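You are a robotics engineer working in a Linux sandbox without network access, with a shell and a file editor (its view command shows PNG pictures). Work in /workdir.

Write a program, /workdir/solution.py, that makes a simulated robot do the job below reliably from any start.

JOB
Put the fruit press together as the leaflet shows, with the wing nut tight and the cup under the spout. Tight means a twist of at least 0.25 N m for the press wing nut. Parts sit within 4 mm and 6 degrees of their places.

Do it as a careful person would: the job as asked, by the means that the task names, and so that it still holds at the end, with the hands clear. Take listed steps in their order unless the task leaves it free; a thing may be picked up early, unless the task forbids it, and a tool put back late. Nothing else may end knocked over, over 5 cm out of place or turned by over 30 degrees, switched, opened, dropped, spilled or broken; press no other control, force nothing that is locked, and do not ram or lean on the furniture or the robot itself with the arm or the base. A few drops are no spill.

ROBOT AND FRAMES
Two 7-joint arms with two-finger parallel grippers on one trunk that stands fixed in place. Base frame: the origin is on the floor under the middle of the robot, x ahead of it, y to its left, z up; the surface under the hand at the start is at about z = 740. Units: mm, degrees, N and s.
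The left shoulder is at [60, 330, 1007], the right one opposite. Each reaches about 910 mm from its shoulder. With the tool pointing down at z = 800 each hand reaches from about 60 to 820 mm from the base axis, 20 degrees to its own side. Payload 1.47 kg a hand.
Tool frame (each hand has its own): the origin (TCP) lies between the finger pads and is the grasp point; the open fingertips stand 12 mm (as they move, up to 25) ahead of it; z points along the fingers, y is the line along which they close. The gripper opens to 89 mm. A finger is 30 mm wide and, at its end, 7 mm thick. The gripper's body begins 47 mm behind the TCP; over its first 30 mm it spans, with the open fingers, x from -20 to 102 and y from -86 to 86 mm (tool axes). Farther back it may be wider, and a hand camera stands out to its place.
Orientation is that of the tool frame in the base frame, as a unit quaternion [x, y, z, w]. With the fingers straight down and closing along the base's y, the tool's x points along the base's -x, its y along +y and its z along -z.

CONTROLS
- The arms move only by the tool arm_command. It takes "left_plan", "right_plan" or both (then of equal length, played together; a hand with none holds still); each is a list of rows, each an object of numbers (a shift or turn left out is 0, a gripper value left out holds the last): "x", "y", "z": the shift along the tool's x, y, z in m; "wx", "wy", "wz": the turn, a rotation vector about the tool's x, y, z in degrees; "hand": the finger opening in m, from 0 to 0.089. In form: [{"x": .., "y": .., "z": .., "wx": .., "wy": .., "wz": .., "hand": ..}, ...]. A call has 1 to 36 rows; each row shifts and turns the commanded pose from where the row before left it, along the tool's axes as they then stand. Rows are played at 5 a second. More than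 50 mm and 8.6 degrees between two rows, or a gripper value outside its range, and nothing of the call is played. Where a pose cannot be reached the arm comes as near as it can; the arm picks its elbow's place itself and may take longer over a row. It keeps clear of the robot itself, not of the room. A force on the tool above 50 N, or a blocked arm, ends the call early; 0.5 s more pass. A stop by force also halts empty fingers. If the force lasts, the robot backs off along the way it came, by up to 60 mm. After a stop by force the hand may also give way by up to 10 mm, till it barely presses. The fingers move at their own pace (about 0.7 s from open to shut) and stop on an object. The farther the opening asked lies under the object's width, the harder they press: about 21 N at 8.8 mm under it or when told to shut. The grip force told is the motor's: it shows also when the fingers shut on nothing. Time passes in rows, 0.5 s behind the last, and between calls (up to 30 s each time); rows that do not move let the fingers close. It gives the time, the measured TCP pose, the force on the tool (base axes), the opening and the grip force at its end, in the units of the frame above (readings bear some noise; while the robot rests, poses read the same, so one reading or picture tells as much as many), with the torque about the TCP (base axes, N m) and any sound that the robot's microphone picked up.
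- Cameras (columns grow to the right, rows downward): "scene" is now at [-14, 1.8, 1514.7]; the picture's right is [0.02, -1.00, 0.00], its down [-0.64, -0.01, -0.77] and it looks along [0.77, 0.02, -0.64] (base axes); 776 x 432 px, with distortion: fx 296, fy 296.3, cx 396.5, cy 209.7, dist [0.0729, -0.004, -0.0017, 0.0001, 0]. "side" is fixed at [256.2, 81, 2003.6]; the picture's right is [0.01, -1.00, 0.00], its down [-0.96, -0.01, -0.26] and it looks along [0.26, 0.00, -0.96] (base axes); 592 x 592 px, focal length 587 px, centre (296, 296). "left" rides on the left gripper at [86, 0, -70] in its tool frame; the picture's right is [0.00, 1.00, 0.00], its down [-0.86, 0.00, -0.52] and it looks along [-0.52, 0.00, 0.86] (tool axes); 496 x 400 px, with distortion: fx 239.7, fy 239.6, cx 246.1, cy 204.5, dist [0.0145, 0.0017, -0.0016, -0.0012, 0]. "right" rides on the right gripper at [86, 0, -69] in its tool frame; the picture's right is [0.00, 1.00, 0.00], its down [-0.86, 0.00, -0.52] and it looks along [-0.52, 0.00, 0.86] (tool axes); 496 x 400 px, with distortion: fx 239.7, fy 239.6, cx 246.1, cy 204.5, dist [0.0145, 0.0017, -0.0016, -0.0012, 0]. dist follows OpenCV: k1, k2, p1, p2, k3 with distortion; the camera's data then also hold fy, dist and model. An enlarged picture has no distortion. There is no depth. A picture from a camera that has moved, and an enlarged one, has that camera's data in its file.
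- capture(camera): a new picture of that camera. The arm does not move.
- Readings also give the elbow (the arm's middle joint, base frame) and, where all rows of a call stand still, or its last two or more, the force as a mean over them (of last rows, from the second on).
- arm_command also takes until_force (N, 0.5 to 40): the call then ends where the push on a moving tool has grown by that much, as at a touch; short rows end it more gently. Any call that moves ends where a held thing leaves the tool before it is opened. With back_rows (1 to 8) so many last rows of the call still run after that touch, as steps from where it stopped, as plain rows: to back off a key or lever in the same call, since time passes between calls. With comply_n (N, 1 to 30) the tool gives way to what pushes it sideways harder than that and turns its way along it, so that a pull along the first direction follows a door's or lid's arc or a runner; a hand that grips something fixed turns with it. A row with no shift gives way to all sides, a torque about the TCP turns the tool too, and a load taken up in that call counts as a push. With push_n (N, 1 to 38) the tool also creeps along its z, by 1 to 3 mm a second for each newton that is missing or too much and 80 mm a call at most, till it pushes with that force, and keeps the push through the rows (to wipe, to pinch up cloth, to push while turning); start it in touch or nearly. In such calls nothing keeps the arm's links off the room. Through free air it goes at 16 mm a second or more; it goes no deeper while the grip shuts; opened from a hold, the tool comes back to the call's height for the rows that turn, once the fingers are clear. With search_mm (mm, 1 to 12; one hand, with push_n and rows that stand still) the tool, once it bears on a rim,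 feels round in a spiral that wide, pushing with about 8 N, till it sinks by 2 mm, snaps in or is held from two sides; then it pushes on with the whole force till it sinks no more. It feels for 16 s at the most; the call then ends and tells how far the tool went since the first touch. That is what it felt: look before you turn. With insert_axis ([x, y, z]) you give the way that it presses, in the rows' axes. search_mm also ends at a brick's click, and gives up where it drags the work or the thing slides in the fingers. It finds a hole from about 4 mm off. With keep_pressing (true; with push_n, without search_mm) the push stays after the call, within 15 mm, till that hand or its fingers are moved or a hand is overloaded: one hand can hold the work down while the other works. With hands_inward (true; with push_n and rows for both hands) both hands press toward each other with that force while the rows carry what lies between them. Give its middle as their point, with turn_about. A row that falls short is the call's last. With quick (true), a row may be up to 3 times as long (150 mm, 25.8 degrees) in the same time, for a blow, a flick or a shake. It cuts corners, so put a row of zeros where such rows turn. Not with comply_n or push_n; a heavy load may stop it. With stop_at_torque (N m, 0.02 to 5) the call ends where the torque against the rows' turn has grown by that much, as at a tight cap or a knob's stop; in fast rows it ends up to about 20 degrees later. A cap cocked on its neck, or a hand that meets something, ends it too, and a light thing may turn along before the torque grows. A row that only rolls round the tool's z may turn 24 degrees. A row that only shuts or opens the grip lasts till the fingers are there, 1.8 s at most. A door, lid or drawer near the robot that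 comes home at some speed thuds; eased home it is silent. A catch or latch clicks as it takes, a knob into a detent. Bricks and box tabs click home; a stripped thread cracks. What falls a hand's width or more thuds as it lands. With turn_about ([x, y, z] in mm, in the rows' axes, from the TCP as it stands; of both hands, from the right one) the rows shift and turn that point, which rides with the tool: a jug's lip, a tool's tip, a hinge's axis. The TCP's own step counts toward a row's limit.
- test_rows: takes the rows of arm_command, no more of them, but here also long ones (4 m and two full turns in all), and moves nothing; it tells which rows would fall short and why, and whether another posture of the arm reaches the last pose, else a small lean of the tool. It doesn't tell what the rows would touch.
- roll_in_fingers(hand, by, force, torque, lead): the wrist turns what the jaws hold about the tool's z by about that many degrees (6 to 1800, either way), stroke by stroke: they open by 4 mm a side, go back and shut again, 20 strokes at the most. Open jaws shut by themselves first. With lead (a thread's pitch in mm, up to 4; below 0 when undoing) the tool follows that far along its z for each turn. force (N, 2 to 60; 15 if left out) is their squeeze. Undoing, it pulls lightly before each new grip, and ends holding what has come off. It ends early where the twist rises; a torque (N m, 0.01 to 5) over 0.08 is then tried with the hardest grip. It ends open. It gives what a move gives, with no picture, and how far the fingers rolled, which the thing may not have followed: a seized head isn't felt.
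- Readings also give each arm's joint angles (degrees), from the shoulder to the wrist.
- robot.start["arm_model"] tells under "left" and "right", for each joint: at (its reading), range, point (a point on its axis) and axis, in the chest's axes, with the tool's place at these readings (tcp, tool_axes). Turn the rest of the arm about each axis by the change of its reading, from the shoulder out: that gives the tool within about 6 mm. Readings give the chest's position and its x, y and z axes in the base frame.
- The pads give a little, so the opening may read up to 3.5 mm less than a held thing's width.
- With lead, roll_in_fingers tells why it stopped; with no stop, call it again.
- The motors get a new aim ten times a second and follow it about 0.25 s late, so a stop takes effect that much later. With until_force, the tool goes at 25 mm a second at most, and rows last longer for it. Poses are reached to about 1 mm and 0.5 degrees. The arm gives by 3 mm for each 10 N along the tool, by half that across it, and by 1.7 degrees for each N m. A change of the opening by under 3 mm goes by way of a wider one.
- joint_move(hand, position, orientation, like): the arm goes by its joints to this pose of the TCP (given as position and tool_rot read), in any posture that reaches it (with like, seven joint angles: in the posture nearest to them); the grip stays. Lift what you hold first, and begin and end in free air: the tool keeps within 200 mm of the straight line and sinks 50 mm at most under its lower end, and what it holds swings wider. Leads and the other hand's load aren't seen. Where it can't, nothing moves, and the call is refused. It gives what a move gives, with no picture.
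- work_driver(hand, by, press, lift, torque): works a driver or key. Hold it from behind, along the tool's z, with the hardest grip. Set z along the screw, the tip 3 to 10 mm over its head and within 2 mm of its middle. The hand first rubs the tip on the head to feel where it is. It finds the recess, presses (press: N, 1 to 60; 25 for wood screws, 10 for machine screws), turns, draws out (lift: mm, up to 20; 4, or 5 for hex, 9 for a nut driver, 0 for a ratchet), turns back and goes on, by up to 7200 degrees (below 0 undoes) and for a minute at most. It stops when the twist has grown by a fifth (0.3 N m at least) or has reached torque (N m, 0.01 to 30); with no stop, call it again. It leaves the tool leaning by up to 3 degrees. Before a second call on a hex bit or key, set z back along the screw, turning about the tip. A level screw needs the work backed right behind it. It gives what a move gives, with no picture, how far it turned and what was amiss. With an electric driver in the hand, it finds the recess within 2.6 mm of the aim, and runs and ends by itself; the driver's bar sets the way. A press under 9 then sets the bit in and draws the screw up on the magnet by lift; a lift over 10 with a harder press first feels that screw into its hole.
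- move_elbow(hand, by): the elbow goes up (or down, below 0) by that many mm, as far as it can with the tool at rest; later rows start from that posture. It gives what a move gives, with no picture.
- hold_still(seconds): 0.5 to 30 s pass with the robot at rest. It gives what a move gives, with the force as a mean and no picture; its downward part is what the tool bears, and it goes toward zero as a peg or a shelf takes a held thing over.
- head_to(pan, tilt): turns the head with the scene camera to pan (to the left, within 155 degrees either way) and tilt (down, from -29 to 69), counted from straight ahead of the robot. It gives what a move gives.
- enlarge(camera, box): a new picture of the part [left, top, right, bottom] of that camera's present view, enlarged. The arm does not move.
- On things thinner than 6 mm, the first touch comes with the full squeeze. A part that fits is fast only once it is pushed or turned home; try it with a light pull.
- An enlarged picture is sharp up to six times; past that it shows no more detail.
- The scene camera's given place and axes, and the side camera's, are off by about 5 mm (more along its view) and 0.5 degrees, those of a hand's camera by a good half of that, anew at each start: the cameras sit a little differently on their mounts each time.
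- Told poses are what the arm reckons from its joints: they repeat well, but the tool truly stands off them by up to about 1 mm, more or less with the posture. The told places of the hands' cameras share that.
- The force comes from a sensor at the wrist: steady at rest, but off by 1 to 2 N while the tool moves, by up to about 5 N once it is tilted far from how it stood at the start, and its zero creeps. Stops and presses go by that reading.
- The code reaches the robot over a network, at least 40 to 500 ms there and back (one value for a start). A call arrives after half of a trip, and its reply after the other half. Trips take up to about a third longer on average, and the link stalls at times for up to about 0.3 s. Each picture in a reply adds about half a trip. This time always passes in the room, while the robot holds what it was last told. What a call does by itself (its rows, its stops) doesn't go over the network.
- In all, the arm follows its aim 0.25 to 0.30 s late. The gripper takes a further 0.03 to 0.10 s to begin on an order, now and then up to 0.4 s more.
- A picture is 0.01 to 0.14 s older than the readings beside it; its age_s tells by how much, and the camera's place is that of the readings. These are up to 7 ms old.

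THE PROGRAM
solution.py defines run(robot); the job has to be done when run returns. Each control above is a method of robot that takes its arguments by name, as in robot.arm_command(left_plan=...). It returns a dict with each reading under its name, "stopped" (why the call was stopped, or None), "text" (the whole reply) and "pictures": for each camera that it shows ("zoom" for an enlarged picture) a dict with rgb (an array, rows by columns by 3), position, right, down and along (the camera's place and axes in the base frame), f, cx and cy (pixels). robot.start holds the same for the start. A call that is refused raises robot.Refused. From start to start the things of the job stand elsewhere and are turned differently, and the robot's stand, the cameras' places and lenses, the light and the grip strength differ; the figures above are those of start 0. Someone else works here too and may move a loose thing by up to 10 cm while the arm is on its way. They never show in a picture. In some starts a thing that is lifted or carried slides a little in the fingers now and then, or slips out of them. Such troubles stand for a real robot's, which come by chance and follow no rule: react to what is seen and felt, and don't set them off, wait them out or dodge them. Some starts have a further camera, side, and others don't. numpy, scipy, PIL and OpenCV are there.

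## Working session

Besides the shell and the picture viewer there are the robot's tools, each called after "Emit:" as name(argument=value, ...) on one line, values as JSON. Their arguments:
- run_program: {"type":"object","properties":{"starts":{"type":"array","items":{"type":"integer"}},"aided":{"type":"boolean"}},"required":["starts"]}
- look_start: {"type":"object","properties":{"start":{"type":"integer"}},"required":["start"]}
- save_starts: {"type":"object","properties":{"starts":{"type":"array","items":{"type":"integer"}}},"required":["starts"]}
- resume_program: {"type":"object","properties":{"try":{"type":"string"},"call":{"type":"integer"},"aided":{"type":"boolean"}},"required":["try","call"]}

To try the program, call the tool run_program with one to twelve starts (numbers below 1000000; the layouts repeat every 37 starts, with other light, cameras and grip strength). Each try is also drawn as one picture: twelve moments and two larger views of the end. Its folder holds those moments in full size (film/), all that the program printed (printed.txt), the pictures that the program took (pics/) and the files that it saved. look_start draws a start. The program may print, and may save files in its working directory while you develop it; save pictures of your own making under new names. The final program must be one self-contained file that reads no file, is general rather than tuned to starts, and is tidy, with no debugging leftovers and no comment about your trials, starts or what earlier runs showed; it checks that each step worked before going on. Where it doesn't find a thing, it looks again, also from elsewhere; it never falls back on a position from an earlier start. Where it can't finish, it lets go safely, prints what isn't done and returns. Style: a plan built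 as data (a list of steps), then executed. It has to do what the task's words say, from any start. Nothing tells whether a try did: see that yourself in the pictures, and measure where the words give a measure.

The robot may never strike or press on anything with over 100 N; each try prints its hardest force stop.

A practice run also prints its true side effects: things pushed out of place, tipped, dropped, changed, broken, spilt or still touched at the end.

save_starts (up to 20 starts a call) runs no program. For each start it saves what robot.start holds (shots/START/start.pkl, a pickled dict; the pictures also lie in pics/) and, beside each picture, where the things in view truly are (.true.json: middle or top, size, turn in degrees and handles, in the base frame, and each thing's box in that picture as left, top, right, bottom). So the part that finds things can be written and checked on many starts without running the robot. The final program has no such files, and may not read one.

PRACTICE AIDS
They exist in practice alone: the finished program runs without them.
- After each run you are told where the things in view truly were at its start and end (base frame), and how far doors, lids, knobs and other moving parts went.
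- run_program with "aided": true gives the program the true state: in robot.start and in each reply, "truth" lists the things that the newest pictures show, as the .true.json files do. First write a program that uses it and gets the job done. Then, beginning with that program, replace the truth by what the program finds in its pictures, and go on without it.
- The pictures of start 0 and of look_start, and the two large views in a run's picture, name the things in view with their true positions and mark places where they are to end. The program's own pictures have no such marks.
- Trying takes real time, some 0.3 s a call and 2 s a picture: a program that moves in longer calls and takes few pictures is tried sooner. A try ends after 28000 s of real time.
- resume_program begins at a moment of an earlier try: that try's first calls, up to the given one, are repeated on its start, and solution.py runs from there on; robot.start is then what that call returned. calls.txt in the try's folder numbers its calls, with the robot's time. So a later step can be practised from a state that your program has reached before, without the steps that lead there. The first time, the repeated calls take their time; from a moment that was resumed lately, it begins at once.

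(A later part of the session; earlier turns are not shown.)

```bash
cd /workdir && cat src/a_head.py src/b_room.py src/c_view.py
```

```text
"""Puts the fruit press together in the order of its leaflet.

Lengths are in mm and angles in degrees, in the robot's base frame. A pose is an array
[x, y, z, yaw, lean, roll]: yaw is the heading of the tool's x (the camera's side), lean tips the
hand's body toward that side, and roll turns it about its x. With both zero the tool points down.
"""
import itertools
import math
from collections.abc import Callable, Sequence
from dataclasses import dataclass, field

import cv2
import numpy as np
from scipy.ndimage import gaussian_filter1d
from scipy.optimize import least_squares
from scipy.spatial.transform import Rotation

TABLE = 740.0
BOARD_TOP = 756.0
TRAY_FLOOR = 816.0
POCKET_TOP = 834.0
POCKET_RADIUS = 70.0
SPINDLE_TOP = 975.0
HOOP_FOOT = 919.0
NUT_START = 969.5
NUT_SEAT = 958.0
PITCH = 2.0
CUP_DISTANCE = 145.0
UP = np.array([0.0, 0.0, 1.0])


class Trouble(Exception):
    """An action did not have the result that it should have."""


# ---------------------------------------------------------------------------- geometry

def wrap(angle, period=360.0):
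    return (angle + period / 2) % period - period / 2


def heading(angle):
    angle = np.radians(angle)
    return np.stack([np.cos(angle), np.sin(angle), np.zeros_like(angle)], -1)


def bearing(vector):
    return np.degrees(np.arctan2(vector[..., 1], vector[..., 0]))


def length(vector):
    return np.linalg.norm(vector, axis=-1)


def unit(vector):
    return vector / np.maximum(length(vector), 1e-9)[..., None]


def dot(a, b):
    return (a * b).sum(-1)


def square_to(vector, axis):
    return unit(vector - dot(vector, axis)[..., None] * axis)


def at(place, z):
    return np.array([place[0], place[1], z], float)


def pose_of(position, yaw=0.0, lean=0.0):
    return np.array([*position, yaw, lean, 0.0], float)


def moved(pose, shift):
    return pose + np.r_[shift, 0.0, 0.0, 0.0]


def axes_of(pose):
    """The tool's axes, as columns, for one pose or for many."""
    return Rotation.from_euler("ZYX", pose[..., 3:] + [0, 0, 180], degrees=True).as_matrix()


def tipped(pose, tilt, pivot):
    """The pose turned about the pivot by a rotation vector of the base frame."""
    if not np.any(tilt):
        return pose
    turn = Rotation.from_rotvec(tilt, degrees=True)
    angles = (turn * Rotation.from_matrix(axes_of(pose))).as_euler("ZYX", degrees=True) - [0, 0, 180]
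    return np.r_[pivot + turn.apply(pose[:3] - pivot), pose[3:] + wrap(angles - pose[3:])]


def sweep(first, last, step):
    """Evenly spaced values up to the last, the first left out."""
    return np.linspace(first, last, 1 + max(1, math.ceil(abs(last - first) / step)))[1:]


def between(start, end, step, turn):
    """Poses along a straight move, its start left out."""
    change = end - start
    count = max(1, math.ceil(max(length(change[:3]) / step, np.abs(change[3:]).sum() / turn)))
    return start + np.arange(1, count + 1)[:, None] / count * change


# ---------------------------------------------------------------------------- shapes and room

def loft(*sections, spacing=18.0):
    """Points on a solid with rectangular sections (z, x from, x to, y from, y to)."""
    points = []
    for first, last in itertools.pairwise(np.array(sections, float)):
        layers = math.ceil(abs(last[0] - first[0]) / spacing) + 1
        for z, x0, x1, y0, y1 in np.linspace(first, last, layers):
            xs = np.linspace(x0, x1, math.ceil(abs(x1 - x0) / spacing) + 1)
            ys = np.linspace(y0, y1, math.ceil(abs(y1 - y0) / spacing) + 1)
            points += [(x, y, z) for x in xs for y in ys if x in (x0, x1) or y in (y0, y1)]
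    return np.array(points)


HAND_BODY = np.vstack([
    loft((-48, -19, 27, -50, 50), (-100, -30, 33, -50, 50), (-192, -37, 37, -46, 46), spacing=26),
    loft((-83, -56, -32, -16, 16), (-122, -56, -32, -16, 16)),
    loft((-68, 88, 98, -14, 14), (-84, 76, 110, -14, 14), (-100, 84, 102, -14, 14)),
    [(x, 0, -48) for x in (-8, 4, 16)] + [(50, 0, -112), (66, 0, -101)],
])


def fingertip(opening):
    """How far the fingertips stand ahead of the TCP."""
    return math.sqrt(55 ** 2 - (opening / 2 - 8.6) ** 2) - 29.7


def hand_points(opening):
    gap, tip = opening / 2, fingertip(opening)
    finger = np.vstack([
        loft((tip, -16, 16, gap, gap + 7), (tip - 10, -16, 16, gap, gap + 14),
             (tip - 46, -16, 16, gap, gap + 18)),
        loft((tip - 46, -7, 7, gap + 18, gap + 20), (-36 - gap * 0.76, -7, 7, 50, 53 + gap * 0.74)),
    ])
    return np.vstack([HAND_BODY, finger, finger * [1, -1, 1]])


@dataclass
class Prism:
    """An upright obstacle: a rectangle of these half sides, grown by a radius."""
    place: np.ndarray
    top: float
    radius: float = 0.0
    half: tuple = (0.0, 0.0)
    yaw: float = 0.0

    def distance(self, points):
        x, y = points[..., 0] - self.place[0], points[..., 1] - self.place[1]
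        cos, sin, _ = heading(self.yaw)
        along = np.maximum(np.abs(x * cos + y * sin) - self.half[0], 0)
        across = np.maximum(np.abs(y * cos - x * sin) - self.half[1], 0)
        beside, above = np.hypot(along, across) - self.radius, points[..., 2] - self.top
        return np.where(above > 0, np.hypot(np.maximum(beside, 0), above), np.maximum(beside, above))


@dataclass
class Leaflet:
    """The leaflet, which leans back from its foot line; yaw is the way that it leans."""
    place: np.ndarray
    yaw: float
    half_width: float = 230.0
    top: float = 1005.0

    def distance(self, points):
        offset = points - at(self.place, TABLE)
        ahead = offset @ (0.5 * UP - 0.866 * heading(self.yaw))
        beside = np.abs(offset @ heading(self.yaw + 90)) - self.half_width
        return np.maximum(np.maximum(ahead, beside), points[..., 2] - self.top)


@dataclass
class Room:
    """What the arms have to keep clear of, by name."""
    things: dict = field(default_factory=dict)
    wall: float = -math.inf

    def clearance(self, points, radii, ignore=()):
        """The least gap for each set of balls (points: poses by balls by 3)."""
        gap = points[..., 1] - self.wall
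        if "table" not in ignore:
            gap = np.minimum(gap, points[..., 2] - TABLE)
        gap = gap - radii
        low = (points[..., 2] - radii).min(0)
        for name, solids in self.things.items():
            for solid in solids if name not in ignore else ():
                near = low < solid.top + 40
                gap[:, near] = np.minimum(gap[:, near], solid.distance(points[:, near]) - radii[near])
        return np.minimum(gap.min(-1), 40.0)


# ---------------------------------------------------------------------------- pictures

class View:
    """A picture with the camera that took it."""

    def __init__(self, picture, mount=None):
        self.image = np.log(np.ascontiguousarray(picture["rgb"], np.float32) + 12)
        self.size = np.array(self.image.shape[1::-1])
        tint = (self.image - self.image.mean(-1, keepdims=True)).reshape(-1, 3)
        greyish = tint[length(tint) < 0.2]
        if len(greyish):
            self.image -= np.median(greyish, axis=0)
        self.focal = np.array([picture["f"], picture.get("fy", picture["f"])])
        self.centre = np.array([picture["cx"], picture["cy"]])
        self.distortion = picture.get("dist")
        axes = np.array([picture["right"], picture["down"], picture["along"]], float).T
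        self.told = np.array(picture["position"], float), Rotation.from_matrix(axes).as_matrix()
        self.remount(np.zeros(6) if mount is None else mount)

    def remount(self, mount):
        """Corrects the told camera by a shift and a turn along its own axes."""
        eye, axes = self.told
        self.eye = eye + axes @ mount[:3]
        self.axes = axes @ Rotation.from_rotvec(mount[3:], degrees=True).as_matrix()

    def project(self, points):
        local = (points - self.eye) @ self.axes
        depth = np.maximum(local[..., 2], 1e-3)
        x, y = np.clip(local[..., 0] / depth, -3, 3), np.clip(local[..., 1] / depth, -3, 3)
        if self.distortion is not None:
            k1, k2, p1, p2 = self.distortion[:4]
            r2 = x * x + y * y
            gain = 1 + k1 * r2 + k2 * r2 * r2
            x, y = (x * gain + 2 * p1 * x * y + p2 * (r2 + 2 * x * x),
                    y * gain + p1 * (r2 + 2 * y * y) + 2 * p2 * x * y)
        return np.stack([x, y], -1) * self.focal + self.centre

    def shows(self, points, border=2):
        pixels = self.project(points)
        return ((pixels >= border) & (pixels <= self.size - 1 - border)).all(-1)

    def grain(self, point):
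        """The size of a pixel at that point."""
        return float(length(point - self.eye) / self.focal[0])

    def colours(self, points, blur=0.0):
        """Logarithmic, white-balanced colours at a grid of points."""
        pixels = self.project(points).astype(np.float32)
        image = cv2.GaussianBlur(self.image, (0, 0), blur) if blur > 0.5 else self.image
        return cv2.remap(image, pixels[..., 0], pixels[..., 1], cv2.INTER_LINEAR,
                         borderMode=cv2.BORDER_REPLICATE)

    def box_round(self, points):
        """A box for enlarge that holds these points."""
        pixels = np.clip(self.project(points), 0, self.size)
        half = self.size * np.clip((np.ptp(pixels, axis=0) / self.size).max(), 1 / 6, 1) / 2
        middle = np.clip((pixels.max(0) + pixels.min(0)) / 2, half, self.size - half)
        return [int(round(edge)) for edge in (*(middle - half), *(middle + half))]


# An outline is an array of edge points, one a row: point, tangent, normal and shade. The shade is
# the change of colour to expect along the normal. A placing is an array [x, y, z, yaw, pitch, roll]
# of a part's foot, upright at zero.

ANY = np.zeros(3)
LIGHTER = np.array([0.4, 0.35, 0.25])
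REDDER = np.array([0.8, -0.1, -0.7])
DARKER, GREYER = -LIGHTER, -REDDER


def circle(radius, z, shade=ANY, spacing=3.0):
    angles = np.linspace(0, 360, int(np.clip(2 * np.pi * radius / spacing, 24, 90)), endpoint=False)
    out = heading(angles)
    return np.c_[radius * out + z * UP, heading(angles + 90), out, np.tile(shade, (len(out), 1))]


def band(inner, outer, z):
    return np.vstack([circle(radius, z) for radius in np.linspace(inner, outer, 4)])


def line(start, end, normal, shade=ANY, spacing=4.0):
    start, end = np.array(start, float), np.array(end, float)
    points = np.linspace(start, end, max(2, round(length(end - start) / spacing) + 1))
    return np.c_[points, np.tile([*unit(end - start), *normal, *shade], (len(points), 1))]


def rectangle(half_x, half_y, z, shade=ANY, corner=2.5, spacing=3.0):
    x, y = half_x - corner, half_y - corner
    return np.vstack([edge for s in (1, -1) for edge in (
        line((-x, s * half_y, z), (x, s * half_y, z), (0, s, 0), shade, spacing),
        line((s * half_x, -y, z), (s * half_x, y, z), (s, 0, 0), shade, min(spacing, y / 4)))])


def facing(edges, eye):
    """The edges whose wall is turned toward the eye."""
    return edges[dot(edges[:, 6:9], unit(eye - edges[:, :3])) > 0.06]


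def averted(edges, eye):
    return edges[dot(edges[:, 6:9], unit(eye - edges[:, :3])) <= 0.06]


def placing_of(place, z=TABLE, yaw=0.0):
    return np.array([place[0], place[1], z, yaw, 0.0, 0.0])


def turn_of(placing):
    return Rotation.from_euler("ZYX", placing[3:], degrees=True).as_matrix()


def placed(edges, placing):
    turn = turn_of(placing).T
    return np.c_[edges[:, :3] @ turn + placing[:3], edges[:, 3:6] @ turn, edges[:, 6:9] @ turn, edges[:, 9:]]


def seen_from(outline, placing, view):
    """The part's edges, in its own frame, that this view should show."""
    edges = outline((view.eye - placing[:3]) @ turn_of(placing))
    return edges[view.shows(placed(edges, placing)[:, :3], border=5)]


def trace(view, edges, span):
    """For each edge point, the ray (camera axes) to the clearest edge near it, and its contrast."""
    points, tangents, normals, shades = edges[:, :3], edges[:, 3:6], edges[:, 6:9], edges[:, None, 9:]
    width = max(view.grain(points.mean(0)), span / 10)
    across = np.arange(-math.ceil(2 * span / width) - 5, math.ceil(2 * span / width) + 6) * width / 2
    colours = np.mean([view.colours((points + along * tangents)[:, None] + across[:, None] * normals[:, None])
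                       for along in np.linspace(-1.2, 1.2, 5)], axis=0)
    slope = gaussian_filter1d(colours, 1.8, axis=1, order=1)[:, 4:-4] * 4.5
    across = across[4:-4]
    contrast = np.where(shades.any(-1), dot(shades, slope), length(slope) / math.sqrt(3))
    before, middle, after = contrast[:, :-2], contrast[:, 1:-1], contrast[:, 2:]
    peaks = np.where((middle >= before) & (middle > after), np.maximum(middle, 0), 0)
    best = np.arange(len(edges)), np.argmax(np.sqrt(peaks) * np.exp(-(across[1:-1] / span) ** 2), axis=1)
    bend = np.minimum(before[best] + after[best] - 2 * middle[best], -1e-6)
    offset = across[1:-1][best[1]] + np.clip((before[best] - after[best]) / (2 * bend), -1, 1) * width / 2
    return unit(points + offset[:, None] * normals - view.eye) @ view.axes, peaks[best]


def fit(views, outline, guess, freedom, spans=(3.0, 1.5, 0.8), mount=None):
    """Fits an outline to the pictures.

    freedom tells how far the placing may be off, along its own heading and in its angles. With
    mount, the views' camera mount is fitted too. Gives the placing, the share of the edges that
    were found in place, and the mount.
    """
    scale = np.r_[freedom, np.zeros(6) if mount is None else (2.5, 2.5, 3.5, 0.35, 0.35, 0.35)]
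    free = scale > 0
    flat = turn_of(guess * [1, 1, 1, 1, 0, 0])

    def unpack(values):
        change = np.zeros(12)
        change[free] = values * scale[free]
        for view in views if mount is not None else ():
            view.remount(mount + change[6:])
        return guess + np.r_[flat @ change[:3], change[3:6]], change[6:]

    def misses(values, matches):
        placing, gaps = unpack(values)[0], []
        for view, edges, rays in matches:
            edges = placed(edges, placing)
            gaps.append(dot(edges[:, :3] - view.eye, unit(np.cross(rays @ view.axes.T, edges[:, 3:6]))))
        return np.concatenate(gaps)

    def errors(values, matches, span):
        gaps = misses(values, matches) / (0.3 * span)
        return np.r_[np.sign(gaps) * np.sqrt(np.log1p(gaps ** 2)), values]

    values = np.zeros(free.sum())
    for span in spans:
        placing, matches, expected = unpack(values)[0], [], 0
        for view in views:
            edges = seen_from(outline, placing, view)
            expected += len(edges)
            if len(edges):
                rays, contrast = trace(view, placed(edges, placing), span)
                matches.append((view, edges[contrast > 0.04], rays[contrast > 0.04]))
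        if sum(len(edges) for _, edges, _ in matches) < 12:
            return guess, 0.0, mount
        values = least_squares(errors, values, args=(matches, span), max_nfev=25).x
    share = (np.abs(misses(values, matches)) < 0.5).sum() / expected
    placing, change = unpack(values)
    return placing, share, None if mount is None else mount + change


def best_fit(view, outline, guess, freedom, spans, shifts):
    """The placing and share of the best of the fits that start on a grid round the guess."""
    starts = [guess + np.r_[turn_of(guess) @ [x, y, 0], 0, 0, 0] for x in shifts for y in shifts]
    return max((fit([view], outline, start, freedom, spans)[:2] for start in starts), key=lambda found: found[1])


def ramp(value, zero, one):
    return np.clip((value - zero) / (one - zero), 0, 1)


class Plan:
    """A view redrawn from above at one height, as layers that marks can be slid over."""

    def __init__(self, view, centre, z, half, step):
        xs, ys = (np.arange(-reach, reach + step, step) for reach in np.broadcast_to(half, 2))
        self.points = np.stack(np.broadcast_arrays(centre[0] + xs[:, None], centre[1] + ys, z), -1)
        self.step = step
        self.seen = view.shows(self.points)
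        colours = view.colours(self.points, 0.5 * step / view.grain(at(centre, z)))
        warmth, redness = colours[..., 0] - colours[..., 2], colours[..., 0] - colours[..., 1]
        hue, light = redness / np.maximum(warmth, 0.1), colours.mean(-1)
        relief = light - cv2.blur(light, (round(110 / step),) * 2)
        red = ramp(redness, 0.4, 0.7) * ramp(hue, 0.65, 0.85)
        wood = ramp(warmth, 0.25, 0.5) * (1 - red)
        dx, dy = np.gradient(cv2.GaussianBlur(colours, (0, 0), 0.7), axis=(0, 1))
        power = dot(dx, dx) + dot(dy, dy) + 0.003
        self.layers = {
            "red": red, "wood": wood, "pale": wood * ramp(hue, 0.5, 0.4), "brown": wood * ramp(hue, 0.4, 0.5),
            "grey": ramp(np.ptp(colours, axis=-1), 0.45, 0.25),
            "dark": ramp(relief, -0.25, -0.65), "bright": ramp(relief, 0.03, 0.22),
            "square": (dot(dx, dx) - dot(dy, dy)) / power, "skew": 2 * dot(dx, dy) / power,
        }

    def total(self, layer, marks, weights=1.0):
        """At each place, the sum of a layer over these marks, set off from that place."""
        if layer == "edge":
            double = 2 * np.radians(bearing(marks[:, 6:9]))
            return self.total("square", marks, np.cos(double)) + self.total("skew", marks, np.sin(double))
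        values = 1 - self.layers[layer[4:]] if layer.startswith("not ") else self.layers[layer]
        cells = np.round(marks[:, :2] / self.step).astype(int)
        reach = np.abs(cells).max(0)
        kernel = np.zeros(2 * reach + 1, np.float32)
        np.add.at(kernel, tuple((cells + reach).T), weights)
        return cv2.filter2D((values * self.seen).astype(np.float32), -1, kernel, borderType=cv2.BORDER_CONSTANT)


def sightings(view, shape, centre, half, z=TABLE):
    """The placings near the centre at which the view shows the shape's marks, with their scores."""
    size = max(length(marks[:, :2]).max() for _, marks in shape.marks)
    step = max(2.0, size / 55)
    levels = {level for _, marks in shape.marks for level in marks[:, 2].round()}
    plans = {level: Plan(view, centre, z + level, np.add(half, size), step) for level in levels}
    scores = []
    for yaw in shape.yaws:
        score = 1.0
        for layer, marks in shape.marks:
            turned, heights = placed(marks, placing_of((0, 0), 0, yaw)), marks[:, 2].round()
            total = sum(plans[level].total(layer, turned[heights == level]) for level in set(heights))
            score = score * np.maximum(total / len(marks), 0)
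        scores.append(score)
    points, best = next(iter(plans.values())).points[..., :2], np.max(scores, axis=0)
    best *= (np.abs(points - centre[:2]) <= half).all(-1)
    found = []
    while best.max() > shape.least_score:
        cell = np.unravel_index(best.argmax(), best.shape)
        yaw = shape.yaws[np.argmax([score[cell] for score in scores])]
        found.append((best[cell], placing_of(points[cell], z, yaw)))
        best *= length(points - points[cell]) > 1.5 * shape.radius
    return found
```

```bash
cd /workdir && cat src/c_z_shapes.py src/d_arm.py
```

```text
# ---------------------------------------------------------------------------- the things

@dataclass
class Shape:
    """A thing's size and looks: an outline to measure it by, marks (layer, points) to find it by."""
    radius: float
    height: float
    outline: Callable
    marks: list
    least_score: float
    yaws: Sequence = (0.0,)
    half: tuple = (0.0, 0.0)

    def solid(self, placing):
        radius = 0.0 if any(self.half) else self.radius
        return Prism(placing, placing[2] + self.height, radius, self.half, placing[3])


def drum(radius, low, high, eye, shade=ANY):
    """The edges of an upright cylinder; the shade is that of its silhouette."""
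    top = circle(radius, high, shade)
    return np.vstack([averted(top, eye), facing(circle(radius, low, shade), eye),
                      facing(circle(radius - 0.4, high, DARKER), eye)])


def plate_outline(eye):
    return np.vstack([drum(57, 0, 15, eye, GREYER), circle(25.2, 40), circle(7.4, 40, LIGHTER, 1.5)])


def spacer_outline(eye):
    return np.vstack([drum(26, 0, 30, eye, GREYER), circle(7.2, 28, LIGHTER, 1.5)])


def hoop_outline(eye):
    inner_top, inner_foot = circle(58, 14.5, REDDER), circle(58, 0, REDDER)
    return np.vstack([drum(83, 0, 14.5, eye, GREYER), facing(inner_top, eye), averted(inner_foot, eye)])


def washer_outline(eye):
    return np.vstack([circle(22, 11.7), circle(8.4, 11.5, spacing=1.5)])


def cup_outline(eye):
    return np.vstack([circle(27, 52, DARKER), circle(23.9, 52, LIGHTER)])


def mark_outline(eye):
    """The black ring on the board that marks the cup's place."""
    return np.vstack([circle(29, 0, DARKER), circle(31.4, 0, LIGHTER)])


def nut_outline(eye):
    hub, foot = circle(16.3, 24.3, LIGHTER, 2), circle(16.3, 0, LIGHTER, 2)
    edges = [averted(hub[np.abs(hub[:, 1]) > 9], eye), facing(foot[np.abs(foot[:, 1]) > 9], eye),
             circle(7.4, 24.3, LIGHTER, 1.5)]
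    for z, seen in ((30.5, averted), (11.5, facing)):
        for end in (1, -1):
            edges.append(seen(placed(rectangle(15, 4.3, z, LIGHTER), placing_of((30 * end, 0), 0)), eye))
    edges = np.vstack(edges)
    return edges[(np.abs(edges[:, 0]) > 20) | (length(edges[:, :2]) < 16.4) & (edges[:, 2] != 30.5)]


def slat_outline(eye):
    sides = [line((14.5 * u, 5 * v, 60), (14.5 * u, 5 * v, 110), unit(np.array([u, v, 0.0])), spacing=5)
             for u in (1, -1) for v in (1, -1) if (u * eye[0] > 14.5) != (v * eye[1] > 5)]
    chamfer = rectangle(14.5, 5, 113.5, corner=1.5, spacing=2.5)
    chamfer = chamfer[dot(chamfer[:, 6:9] + UP, unit(eye - chamfer[:, :3])) > 0.25]
    return np.vstack([rectangle(13, 3.5, 115, corner=1.5, spacing=2.5), chamfer, *sides])


def rack_outline(eye):
    return np.vstack([averted(rectangle(120.8, 88.5, 19, GREYER), eye),
                      facing(rectangle(120.8, 88.5, 0, GREYER), eye)])


def ring_outline(eye):
    """The ring of pockets, the tray's rim and the spindle's tip, with the foot on the table."""
    side = np.vstack([line((79.6, -17, 94.2), (79.6, 17, 94.2), (1, 0, 0), DARKER),
                      line((60.35, -12, 94.2), (60.35, 12, 94.2), (1, 0, 0), LIGHTER)])
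    return np.vstack([*(placed(side, placing_of((0, 0), 0, 30 * k)) for k in range(12)),
                      circle(4.9, SPINDLE_TOP - TABLE, DARKER)])


def tray_outline(eye):
    return np.vstack([ring_outline(eye), averted(circle(100, 88.3, GREYER), eye)])


def leaflet_edges(grow, shade=ANY):
    heights = np.linspace(20, 240, 5)
    sides = [line((0.577 * z - 4, s * (211 + grow), z), (0.577 * z + 4, s * (211 + grow), z), (0, s, 0), shade)
             for z in heights for s in (1, -1)]
    ends = [line((0.577 * z, -200, z), (0.577 * z, 200, z), (s, 0, 0), shade, 25)
            for z, s in ((2 - grow, -1), (260 + grow, 1))]
    return np.vstack(sides + ends)


WING = line((20, 0, 24), (40, 0, 24), (0, 1, 0))
NUT_PLAN = nut_outline(1000 * UP) * [1, 1, 0, *[1] * 9] + [0, 0, 24, *[0] * 9]
BOARD_CENTRE = placing_of((37.5, 0), 0)
SHAPES = {
    "tray": Shape(100, 235, tray_outline, [
        ("red", band(15, 50, 88)), ("red", band(60, 92, 88)), ("not red", band(122, 130, 88)),
        ("edge", circle(99, 88))], 0.3),
    "board": Shape(200, 16, None, [
        ("wood", line((168, -90, 16), (168, 90, 16), (1, 0, 0))),
        ("not wood", placed(rectangle(152, 115, 16), BOARD_CENTRE)),
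        ("edge", placed(rectangle(142.5, 105, 16), BOARD_CENTRE))], 0.05, range(0, 360, 2)),
    "plate": Shape(57, 40, plate_outline, [
        ("wood", band(10, 50, 15)), ("not pale", band(10, 50, 15)), ("not wood", band(70, 76, 15)),
        ("edge", np.vstack([circle(57, 15), circle(25, 40), circle(7.5, 40)]))], 0.35),
    "spacer": Shape(26, 30, spacer_outline, [
        ("pale", band(12, 22, 30)), ("not bright", band(0, 4, 30)),
        ("edge", circle(26, 30)), ("edge", circle(8, 30))], 0.42),
    "hoop": Shape(83, 15, hoop_outline, [
        ("red", band(62, 79, 15)), ("not red", band(5, 38, 15)),
        ("edge", np.vstack([circle(83, 15), circle(58, 15)]))], 0.4),
    "washer": Shape(22.5, 12, washer_outline, [
        ("grey", band(10, 21, 12)), ("not dark", band(12, 19, 12)),
        ("edge", circle(22.3, 12)), ("edge", circle(8, 12))], 0.36),
    "cup": Shape(27, 52, cup_outline, [
        ("grey", band(5, 25, 52)), ("bright", circle(25.5, 52)),
        ("edge", np.vstack([circle(28, 52), circle(23, 52)]))], 0.55),
    "mark": Shape(31, 0, mark_outline, [
        ("dark", circle(30.2, 0)), ("not dark", circle(24, 0)), ("wood", circle(24, 0))], 0.15),
    "nut": Shape(46, 32, nut_outline, [
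        ("dark", band(4, 13, 24)), ("grey", band(4, 13, 24)),
        ("dark", WING), ("dark", placed(WING, placing_of((0, 0), 0, 180))),
        ("not dark", rectangle(58, 36, 24)), ("edge", NUT_PLAN)], 0.45, range(0, 180, 10)),
    "slat": Shape(15, 115, slat_outline, [], 1.0, half=(14.5, 5)),
    "rack": Shape(150, 19, rack_outline, [
        ("wood", np.vstack([rectangle(110, 78, 19), rectangle(60, 40, 19)])),
        ("not wood", rectangle(138, 106, 19)), ("edge", rectangle(121, 88.5, 19))],
        0.12, range(0, 180, 3), (121, 89)),
    "leaflet": Shape(230, 260, None, [
        ("bright", leaflet_edges(-8)), ("grey", leaflet_edges(-8)), ("not bright", leaflet_edges(10))],
        0.5, range(-21, 22, 3)),
}


def spot(views, shape, centre, half, z=TABLE):
    """The different placings at which the views show the shape, the clearest first."""
    found = []
    seen = [sighting for view in views for sighting in sightings(view, shape, centre, half, z)]
    for _, placing in sorted(seen, key=lambda sighting: -sighting[0]):
        if all(length(placing[:2] - other[:2]) > 1.5 * shape.radius for other in found):
            found.append(placing)
    return found

# ---------------------------------------------------------------------------- the robot

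class Link:
    """Calls the robot and keeps its newest readings."""

    def __init__(self, robot):
        self.robot = robot
        self.readings = robot.start

    def call(self, control, **arguments):
        try:
            reply = getattr(self.robot, control)(**arguments)
        except self.robot.Refused as refusal:
            raise Trouble(f"{control} was refused: {refusal}") from refusal
        if "left_position" in reply:
            self.readings = reply
        return reply

    def picture(self, camera, box=None):
        if box is None:
            return self.call("capture", camera=camera)["pictures"][camera]
        return self.call("enlarge", camera=camera, box=box)["pictures"]["zoom"]


NO_LOAD = np.zeros((0, 3))


class Arm:
    UPPER, FORE, WRIST, HAND = 297.7, 351.2, 76.0, 247.0
    STRETCH = 646.0
    ROLL_RANGE = 163.0
    BALL_RADII = np.array([50.0, 50, 58, 58, 52, 52, 55, 65])

    def __init__(self, link, room, side):
        self.link, self.room, self.side = link, room, side
        start = link.robot.start
        self.shoulder = np.add(start["chest position"], start["arm_model"][side]["point"][1])
        self.sign = 1 if side == "left" else -1
        self.other = None
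        self.load = NO_LOAD
        self.opening = 89.0
        self.mount = np.zeros(6)
        self.press = None
        self.parked = False
        self.aim = np.zeros(6)
        self.aim = self.pose
        last_joint = self.reading("joint angles")[6] * self.sign
        self.aim[3] += 360 * round((last_joint - self.posture(self.aim[None])[1][0]) / 360)
        self.lens = View(start["pictures"][side])
        self.eye = (self.lens.eye - self.aim[:3]) @ axes_of(self.aim)
        self.eye_axes = axes_of(self.aim).T @ self.lens.axes

    def reading(self, name):
        return np.array(self.link.readings[f"{self.side}_{name}"], float)

    @property
    def pose(self):
        """The measured pose, with its yaw counted like that of the commanded one."""
        angles = Rotation.from_quat(self.reading("tool_rot")).as_euler("ZYX", degrees=True)
        angles = self.aim[3:] + wrap(angles - [0, 0, 180] - self.aim[3:])
        return np.r_[self.reading("position"), angles]

    @property
    def twist(self):
        """The torque with which the hand turns clockwise about its own axis."""
        return -float(self.reading("moment") @ axes_of(self.aim)[:, 2])

    @property
    def width(self):
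        return float(self.reading("grip_width"))

    # ---- what the arm can do

    def posture(self, poses):
        """With the elbow up: the stretch, the wrist's roll and bend, and balls along the links."""
        axes = axes_of(poses)
        tool = axes[..., 2]
        hub = poses[:, :3] - self.HAND * tool
        inward = square_to(self.shoulder - hub, tool)
        for _ in range(3):
            wrist = hub + self.WRIST * inward
            stretch = length(wrist - self.shoulder)
            along = unit(wrist - self.shoulder)
            above = square_to(UP, along)
            span = np.clip(stretch, 100, self.STRETCH)[:, None]
            ahead = (self.UPPER ** 2 - self.FORE ** 2 + span ** 2) / (2 * span)
            elbow = self.shoulder + ahead * along + np.sqrt(self.UPPER ** 2 - ahead ** 2) * above
            hinge, chord = np.cross(above, along), unit(wrist - elbow)
            forearm = 0.975 * chord + 0.221 * np.cross(hinge, chord)
            inward = -square_to(forearm, tool)
        nominal = poses[:, 3] - bearing(poses[:, :3] - self.shoulder)
        roll = np.degrees(np.arctan2(-dot(inward, axes[..., 1]), -dot(inward, axes[..., 0])))
        bend = np.degrees(np.arccos(dot(forearm, tool)))
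        across = 45 * np.cross(tool, inward)
        balls = [hub + 30 * tool, hub - 20 * tool, wrist + across, wrist - across,
                 *(wrist - back * forearm for back in (80, 160, 240)), elbow]
        return stretch, nominal + wrap(roll - nominal), bend, np.stack(balls, 1)

    def ease(self, poses):
        """How far the poses lie inside the arm's limits (about in mm); below 0 is outside."""
        stretch, roll, bend, _ = self.posture(poses)
        return np.min([self.STRETCH - stretch, stretch - 215, 2 * (self.ROLL_RANGE - np.abs(roll)),
                       2 * (bend - 20), 2 * (150 - bend)], axis=0)

    def unwound(self, poses):
        """The same poses with their yaw in the turn that the wrist can take."""
        poses = np.array(poses, float, ndmin=2)
        poses[:, 3] -= 360 * np.round(self.posture(poses)[1] / 360)
        return poses

    def body(self, poses, opening, load):
        """The hand, its load and the links as points with radii."""
        points = np.vstack([hand_points(opening), load])
        hand = poses[:, None, :3] + points @ axes_of(poses).transpose(0, 2, 1)
        return np.hstack([hand, self.posture(poses)[3]]), np.r_[np.zeros(len(points)), self.BALL_RADII]

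    def clearance(self, poses):
        points, radii = self.body(poses, self.opening, self.load)
        gap = self.room.clearance(points, radii)
        other = self.other.aim[None]
        hand = other[0, :3] - np.outer([30, 110], axes_of(other)[0, :, 2])
        for ball, radius in zip([*hand, *self.other.posture(other)[3][0]], [100, 100, *self.BALL_RADII]):
            gap = np.minimum(gap, (length(points[:, ::4] - ball) - radius - 20).min(1))
        return gap

    def merit(self, ways, opening, ignore=()):
        """How well the empty hand could follow each way (ways by poses by 6); below 0 it cannot."""
        merit = np.minimum(self.ease(ways.reshape(-1, 6)).reshape(ways.shape[:2]).min(1) - 1, 35)
        able = merit > 0
        if able.any():
            body = self.body(ways[able].reshape(-1, 6), opening, NO_LOAD)
            gaps = self.room.clearance(*body, ("table", *ignore)).reshape(-1, ways.shape[1]).min(1)
            merit[able] = np.minimum(merit[able], 4 * (gaps - 2.5))
        return merit

    def route(self, goal, margin=14.0):
        """Via poses of the shortest of a family of clear ways to the goal, the goal included."""
        ends = np.array([self.aim, goal])
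        least_ease = min(0.0, self.ease(ends).min() - 1)
        end_gaps = self.clearance(ends)

        def clear(start, end):
            poses = between(start, end, 14, 6)
            if self.ease(poses).min() < least_ease:
                return False
            away = length(poses[:, None, :3] - ends[:, :3]) + 2 * length(poses[:, None, 3:] - ends[:, 3:])
            needed = np.minimum(margin, (end_gaps - 1 + 0.15 * away).min(1))
            return all((self.clearance(poses[k::3]) >= needed[k::3]).all()
                       for k in range(min(3, len(poses))))

        def exits(end):
            back = bearing(self.shoulder - end[:3])
            shifts = [rise * UP + pull * heading(back) + side * heading(back + 90)
                      for rise in (0, 50, 110, 180, 260, 340) for pull in (-90, 0, 70, 170)
                      for side in (0, -130, 130)]
            poses = np.array([moved(end, shift) for shift in shifts])
            return list(poses[self.ease(poses) >= least_ease])

        def cost(*poses):
            changes = np.diff(poses, axis=0)
            return np.hypot(length(changes[:, :3]), length(changes[:, 3:])).sum()

        if clear(self.aim, goal):
            return [goal]
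        firsts = [pose for pose in exits(self.aim) if clear(self.aim, pose)]
        lasts = [pose for pose in exits(goal) if clear(pose, goal)]
        pairs = sorted(itertools.product(firsts, lasts), key=lambda pair: cost(self.aim, *pair, goal))
        for first, last in pairs:
            if clear(first, last):
                return [first, last, goal]
        raise Trouble(f"the {self.side} hand has no clear way to {goal.round()}")

    # ---- moving

    def rows(self, poses, start=None):
        poses = np.array([self.aim if start is None else start, *poses])
        axes = axes_of(poses)
        shifts = np.einsum("ni,nij->nj", np.diff(poses[:, :3], axis=0), axes[:-1]) / 1000
        turns = Rotation.from_matrix(axes[:-1].transpose(0, 2, 1) @ axes[1:]).as_rotvec(degrees=True)
        return [dict(zip(("x", "y", "z", "wx", "wy", "wz"), map(float, (*shift, *turn))))
                for shift, turn in zip(shifts, turns)]

    def play(self, poses, opening=None, **options):
        """Plays the poses and tells why the arm stopped early, if it did."""
        for first in range(0, len(poses), 36):
            part = poses[first:first + 36]
            rows = self.rows(part)
            if opening is not None:
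                rows[0]["hand"], self.opening = opening / 1000, opening
            stopped = self.link.call("arm_command", **{f"{self.side}_plan": rows}, **options)["stopped"]
            start, self.aim = self.aim, part[-1].copy()
            if stopped:
                self.aim = self.nearest_on([start, *part])
                return stopped
        return None

    def nearest_on(self, poses):
        """The pose on this way that lies nearest to the measured one."""
        fine = np.vstack([poses[0], *(between(a, b, 0.2, 0.2) for a, b in itertools.pairwise(poses))])
        offset = fine - self.pose
        offset[:, 3] = wrap(offset[:, 3])
        return fine[np.argmin(length(offset))]

    def move(self, *goals, step=40.0, opening=None):
        """Straight moves through free air, with a short rest at each corner."""
        legs = [[*between(a, b, step, 8.0), b] for a, b in itertools.pairwise([self.aim, *goals])]
        self.arrive(self.play(np.vstack(legs), opening))

    def arrive(self, stopped):
        """Checks a move through free air, and makes up for what the commanded pose has drifted."""
        goal = self.aim
        if not stopped and length(self.pose - goal) > 2.5:
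            self.aim = self.pose
            stopped = self.play([*between(self.aim, goal, 10, 8), goal], until_force=10)
        offset = self.pose - goal
        if stopped or length(offset[:3]) > 4:
            self.aim = self.pose
            raise Trouble(f"the {self.side} hand did not arrive: {stopped or 'it fell short'}")
        self.aim += 0.4 * offset

    def swing(self, pose):
        """A move by the joints, high over the table, that ends with the elbow up."""
        stretch, roll, bend, balls = (value[0] for value in self.posture(pose[None]))
        outward, upper = bearing(balls[2] + balls[3] - 2 * self.shoulder), balls[-1] - self.shoulder
        tilt = math.degrees(math.atan2(upper @ heading(outward), upper[2]))
        knee = math.acos((self.UPPER ** 2 + self.FORE ** 2 - stretch ** 2) / (2 * self.UPPER * self.FORE))
        like = [-self.sign * outward, tilt - 10, 0, 203 - math.degrees(knee), 0, bend, self.sign * roll]
        reply = self.link.call("joint_move", hand=self.side, position=pose[:3].tolist(),
                               orientation=Rotation.from_matrix(axes_of(pose)).as_quat().tolist(),
                               like=[float(angle) for angle in like])
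        self.aim = pose.copy()
        self.arrive(reply["stopped"])

    def aloft(self, pose):
        """The pose high over this one from which the arm may swing."""
        offset = at(pose - [*self.shoulder, 0, 0, 0], 0)
        place = self.shoulder + unit(offset) * np.clip(length(offset), 300, 520)
        return self.unwound(pose_of(at(place, 1130), pose[3]))[0]

    def travel(self, goal, opening=None):
        if self.parked:
            self.parked = False
            self.swing(self.aloft(goal))
        self.move(*self.route(goal), opening=opening)
        if length(self.reading("elbow") - self.posture(self.aim[None])[3][0, -1]) > 70:
            self.link.call("move_elbow", hand=self.side, by=200.0)

    def park(self):
        """Takes the hand up and as far to its own side as the room lets it."""
        angles = self.sign * np.array([65.0, 45.0, 25.0, 10.0, 0.0])
        poses = np.array([pose_of(at(self.shoulder + 300 * heading(a), 1200), a, -15) for a in angles])
        pose = poses[np.argmax(self.room.clearance(*self.body(poses, 89.0, self.load)))]
        if length(pose - self.aim) > 10:
            if self.aim[2] < 1100:
                self.move(*self.route(self.aloft(self.aim)))
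            self.swing(pose)
        self.parked = True

    def feel(self, goal, force, step=5.0, **options):
        """A slow straight move that ends at a touch; tells whether it did."""
        return bool(self.play(between(self.aim, goal, step, 4), until_force=force, **options))

    def search(self, push, reach):
        """Presses down and feels round for an opening."""
        down = (-UP @ axes_of(self.aim)).tolist()
        self.link.call("arm_command", **{f"{self.side}_plan": [{}, {}]},
                       push_n=push, search_mm=reach, insert_axis=down)
        self.aim = moved(self.pose, -0.3 * push * UP)

    def grip(self, opening):
        self.link.call("arm_command", **{f"{self.side}_plan": [{"hand": opening / 1000}]})
        self.opening = max(opening, self.width)

    # ---- looking

    def lens_at(self, pose):
        """The hand's camera as it would stand at this pose."""
        axes = axes_of(pose)
        self.lens.told = pose[:3] + axes @ self.eye, axes @ self.eye_axes
        self.lens.remount(self.mount)
        return self.lens

    def vantage(self, points, z, yaw, shift=0.0):
        """A pose at this height, with about this yaw, from which the camera sees all the points."""
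        middle = at(points.mean(0), z) + shift
        back = heading(bearing(self.shoulder - middle))
        pulls = (0, 30, 60, 100, 150, 210, -50, -100)
        options = itertools.product(pulls, range(-180, 180, 20), (0, -25), (0, 40, 90))
        options = sorted(options, key=lambda o: abs(o[0]) + 0.8 * abs(o[1]) - 2 * o[2] + 1.5 * o[3])
        poses = self.unwound([pose_of(middle + pull * back + rise * UP, yaw + turn, lean)
                              for pull, turn, lean, rise in options])
        for pose in poses[self.ease(poses) > 8]:
            lens = self.lens_at(pose)
            above_fingers = lens.project(points)[:, 1].max() < lens.centre[1] + 0.18 * lens.focal[1]
            if above_fingers and lens.shows(points).all() and self.clearance(pose[None])[0] > 14:
                return pose
        raise Trouble(f"the {self.side} hand cannot look at {middle.round()}")

    def look(self, points=None):
        """A picture from the hand, enlarged round the points if there are any."""
        box = None if points is None else self.lens_at(self.pose).box_round(points)
        return View(self.link.picture(self.side, box), self.mount)
```

```bash
cd /workdir && cat src/e_bench.py
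```

```text
# ---------------------------------------------------------------------------- finding things

@dataclass(eq=False)
class Part:
    """A loose part. A slat in the rack has a slot: its place in the rack's own frame."""
    kind: str
    placing: np.ndarray = None
    slot: tuple = None


SLOTS = [(x, y, 6.0) for y in (-66, 0, 66) for x in (-90, -30, 30, 90)]
PRESS_SOLIDS = ("board", "tray", "stack", "basket")


def around(place, radius, z):
    return circle(radius, z)[::3, :3] + at(place, 0)


class Bench:
    """Knows where the press and the loose parts are, and looks for them."""
    TABLE_HALF = np.array([330.0, 590.0])

    def __init__(self, robot):
        self.link, self.room = Link(robot), Room(wall=-520.0)
        self.arms = left, right = [Arm(self.link, self.room, side) for side in ("left", "right")]
        left.other, right.other = right, left
        self.room.things.update(
            robot=[Prism(arm.shoulder, 1000, 85) for arm in self.arms], stack=[], basket=[],
            unseen=[Prism((700, 0), SPINDLE_TOP, half=(450, 1200))])
        self.press = self.head_mount = self.rack = None
        self.wanted = {"plate": 1, "spacer": 3, "hoop": 1, "washer": 1, "nut": 1, "cup": 1}
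        self.parts = [Part("slat", slot=slot) for slot in SLOTS]
        self.on_table = []

    def loose(self, kind):
        return [part for part in self.parts if part.kind == kind]

    def put(self, part, placing):
        """Notes where a loose part stands."""
        part.placing = placing
        if part not in self.parts:
            self.parts.append(part)
        self.room.things[part] = [SHAPES[part.kind].solid(placing)]
        self.on_table.append(placing[:2])

    def forget(self, part):
        self.parts.remove(part)
        self.room.things.pop(part, None)

    def in_rack(self, slot):
        return self.rack + np.r_[turn_of(self.rack) @ slot, 0, 0, 0]

    def put_rack(self, placing):
        if self.rack is not None:
            placing[3] = self.rack[3] + wrap(placing[3] - self.rack[3], 180)
        self.rack = placing
        self.room.things["rack"] = [SHAPES["rack"].solid(placing)]
        for slat in self.parts:
            if slat.slot is not None:
                self.put(slat, self.in_rack(slat.slot))

    def on_press(self, points):
        solids = [solid for name in PRESS_SOLIDS for solid in self.room.things[name]]
        return any(solid.distance(points).min() < 0 for solid in solids)

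    def free_places(self, shape):
        """Placings on the table, between the things seen on it, with room for the shape."""
        low, high = np.min(self.on_table, axis=0), np.max(self.on_table, axis=0)
        places = np.array([(x, y, TABLE + 5) for x in np.arange(low[0], high[0], 40)
                           for y in np.arange(low[1], high[1], 40)])
        gaps = self.room.clearance(places[:, None], np.array([shape.radius]), ("table",))
        return [placing_of(place) for place in places[gaps > 20]]

    def use(self, arm):
        arm.other.park()
        if abs(arm.reading("joint angles")[2]) > 80:
            arm.park()
        return arm

    def by_distance(self, place):
        return sorted(self.arms, key=lambda arm: length(arm.shoulder[:2] - place[:2]))

    # ---- the press

    def overview(self, pan):
        for arm in self.arms:
            arm.park()
        self.link.call("head_to", pan=float(pan), tilt=55.0)
        return View(self.link.picture("scene"), self.head_mount)

    def set_press(self, placing):
        self.press = placing
        self.room.wall = min(placing[1] - 780, -520.0)
        self.room.things["spindle"] = [Prism(placing, SPINDLE_TOP, 7)]
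        self.room.things["tray"] = [
            Prism(placing, POCKET_TOP, 100),
            Prism(placing[:3] + 115 * heading(placing[3]), POCKET_TOP - 8, half=(16, 13), yaw=placing[3])]
        self.room.things["board"] = [
            Prism(placing[:3] + 37.5 * heading(placing[3]), BOARD_TOP, half=(143, 105), yaw=placing[3])]

    def find_press(self):
        for pan in (0, 40, -40):
            view = self.overview(pan)
            for tray in spot([view], SHAPES["tray"], (600, 0), (400, 700)):
                close = View(self.link.picture("scene", view.box_round(around(tray, 220, BOARD_TOP))))
                for board in spot([close], SHAPES["board"], tray, 12):
                    return self.set_press(placing_of(tray, yaw=board[3]))
        raise Trouble("the press is not in sight")

    def calibrate(self, arm):
        """Measures the press, and how the hand's camera is mounted, from three sides."""
        points = np.vstack([around(self.press, 100, POCKET_TOP), at(self.press, SPINDLE_TOP)])
        outward = bearing(self.press[:3] - arm.shoulder)
        views = []
        for turn, aside, z in ((-115, 0, 1020), (0, 85, 1070), (115, 0, 1020)):
            shift = aside * heading(outward + 90 * np.sign(wrap(self.press[3] - outward)))
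            self.use(arm).travel(arm.vantage(points, z, outward + turn, shift))
            views.append(arm.look(around(self.press, 115, POCKET_TOP)))
            if len(views) == 1:
                trays = spot(views, SHAPES["tray"], self.press, 40)
                guess = np.r_[trays[0][:3], self.press[3:]] if trays else self.press
        guess = fit(views, tray_outline, guess, (6, 6, 0, 4, 0, 0), (6, 4, 2.5), arm.mount)[0]
        placing, share, mount = fit(views, ring_outline, guess, (4, 4, 0, 2, 0, 0), (4, 2, 1, 0.7), arm.mount)
        if share < 0.5:
            raise Trouble(f"the {arm.side} camera cannot make out the press")
        arm.press, arm.mount = placing, mount

    def measure_press(self):
        near, far = self.by_distance(self.press)
        if near.press is None:
            self.calibrate(near)
            self.set_press(near.press)
        if far.press is None and length(far.shoulder[:2] - self.press[:2]) < 830:
            self.calibrate(far)

    # ---- the loose things

    def survey(self):
        """Finds the leaflet, the rack and the parts on the table anew."""
        whole = self.overview(bearing(self.press[:3]))
        if self.head_mount is None:
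            for tray in spot([whole], SHAPES["tray"], self.press, 40)[:1]:
                self.head_mount = np.r_[(self.press - tray)[:3] @ whole.axes, 0, 0, 0]
                whole.remount(self.head_mount)
        for placing in spot([whole], SHAPES["leaflet"], self.press[:2] + (220, 0), (180, 350))[:1]:
            self.room.things["leaflet"] = [Leaflet(placing, placing[3])]
        views = []
        for side in (1, -1):
            corners = [(x, side * y, 0) for x in (-270, 300) for y in (0, self.TABLE_HALF[1])]
            box = whole.box_round(self.press[:3] + corners)
            views.append(View(self.link.picture("scene", box), self.head_mount))
        for part in [part for part in self.parts if part.kind != "slat"]:
            self.forget(part)
        for placing in spot(views, SHAPES["rack"], self.press, self.TABLE_HALF):
            if self.room.things["board"][0].distance(placing[:3]) > 50:
                self.put_rack(placing)
                break
        if self.rack is None:
            raise Trouble("the rack is not in sight")
        self.gather(views)
        self.room.things.pop("unseen", None)
        for offset in itertools.product((160, -150), (0, 240, -240, 460, -460)):
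            if self.missing():
                self.gather([self.peek(self.press[:2] + offset)])

    def peek(self, place):
        """A wide picture from above of what the head may not see."""
        arm = self.use(self.by_distance(place)[0])
        arm.travel(arm.vantage(around(place, 70, TABLE), 1010, bearing(at(place, 0) - arm.shoulder)), 89)
        return arm.look()

    def missing(self):
        return [kind for kind, count in self.wanted.items() if len(self.loose(kind)) < count]

    def gather(self, views):
        for kind in self.missing():
            for placing in spot(views, SHAPES[kind], self.press, self.TABLE_HALF):
                hidden = self.on_press(np.linspace(at(placing, TABLE + SHAPES[kind].height), views[0].eye, 80))
                free = all(length(placing[:2] - part.placing[:2]) > 35 for part in self.parts)
                if free and not hidden and kind in self.missing():
                    self.put(Part(kind), placing)

    def locate_rack(self, arm):
        points = around(self.rack, 110, TABLE)
        self.use(arm).travel(arm.vantage(points, 1030, bearing(self.rack[:3] - arm.shoulder)))
        view = arm.look()
        for guess in spot([view], SHAPES["rack"], self.rack, 130):
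            placing, share = best_fit(view, rack_outline, guess, (5, 5, 0, 3, 0, 0), (5, 3, 1.5), range(-16, 17, 8))
            if share > 0.2 and self.room.things["board"][0].distance(placing[:3]) > 50:
                return self.put_rack(placing)
        raise Trouble("the rack is not where it was")

    def measure(self, arm, shape, placing, yaw):
        """The placing of a thing as seen from close by; None if it is not about where expected."""
        top = placing[2] + shape.height
        points = around(placing, shape.radius + 18, top - 5)
        self.use(arm).travel(arm.vantage(points, top + 60 + shape.radius, yaw))
        view = arm.look(points)
        for guess in spot([view], shape, placing, 16, placing[2]):
            placing, share, _ = fit([view], shape.outline, guess, (3, 3, 0, 6 * (len(shape.yaws) > 1), 0, 0))
            if share > 0.4:
                return placing
        return None

    def locate(self, arm, part, yaw):
        """Measures a part, and follows it if it has been moved."""
        shape = SHAPES[part.kind]
        others = [other.placing for other in self.parts if other is not part]
        for turn in (0, 0, 90):
            placing = self.measure(arm, shape, part.placing, yaw + turn)
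            if placing is not None:
                return self.put(part, placing)
            for guess in spot([arm.look()], shape, part.placing, 130):
                if all(length(guess[:2] - other[:2]) > 35 for other in others):
                    self.put(part, guess)
                    break
        raise Trouble(f"the {part.kind} is not where it was")

    def locate_mark(self, arm):
        """Measures the cup's place anew, since tightening the nut can turn the press."""
        mark = placing_of(self.press[:3] + CUP_DISTANCE * heading(self.press[3]), BOARD_TOP)
        for turn, shift in ((0, 0), (50, -25), (-50, 25)):
            guess = moved(mark, shift * heading(self.press[3] + 90))
            placing = self.measure(arm, SHAPES["mark"], guess, self.press[3] + turn)
            if placing is not None:
                return placing
        raise Trouble("the cup's ring is not in sight")

    @staticmethod
    def offset(arm, kind, placing):
        """How far a thing under the hand is from this placing; infinite if it is not seen."""
        found, share, _ = fit([arm.look()], SHAPES[kind].outline, placing, (2, 2, 0, 0, 0, 0), (3, 1.5))
        return (found - placing)[:3] if share > 0.3 else np.full(3, math.inf)

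    @staticmethod
    def measure_slat(arm, placing):
        """The placing of the upright slat that is expected under the hand; None if there is none."""
        view = arm.look(np.vstack([around(placing, 28, placing[2] + z) for z in (55, 115)]))
        placing, share = best_fit(view, slat_outline, placing, (2, 2, 0, 0.7, 0.3, 0.3), (2, 1, 0.6),
                                  np.linspace(-7.5, 7.5, 7))
        return placing if share > 0.6 else None
```

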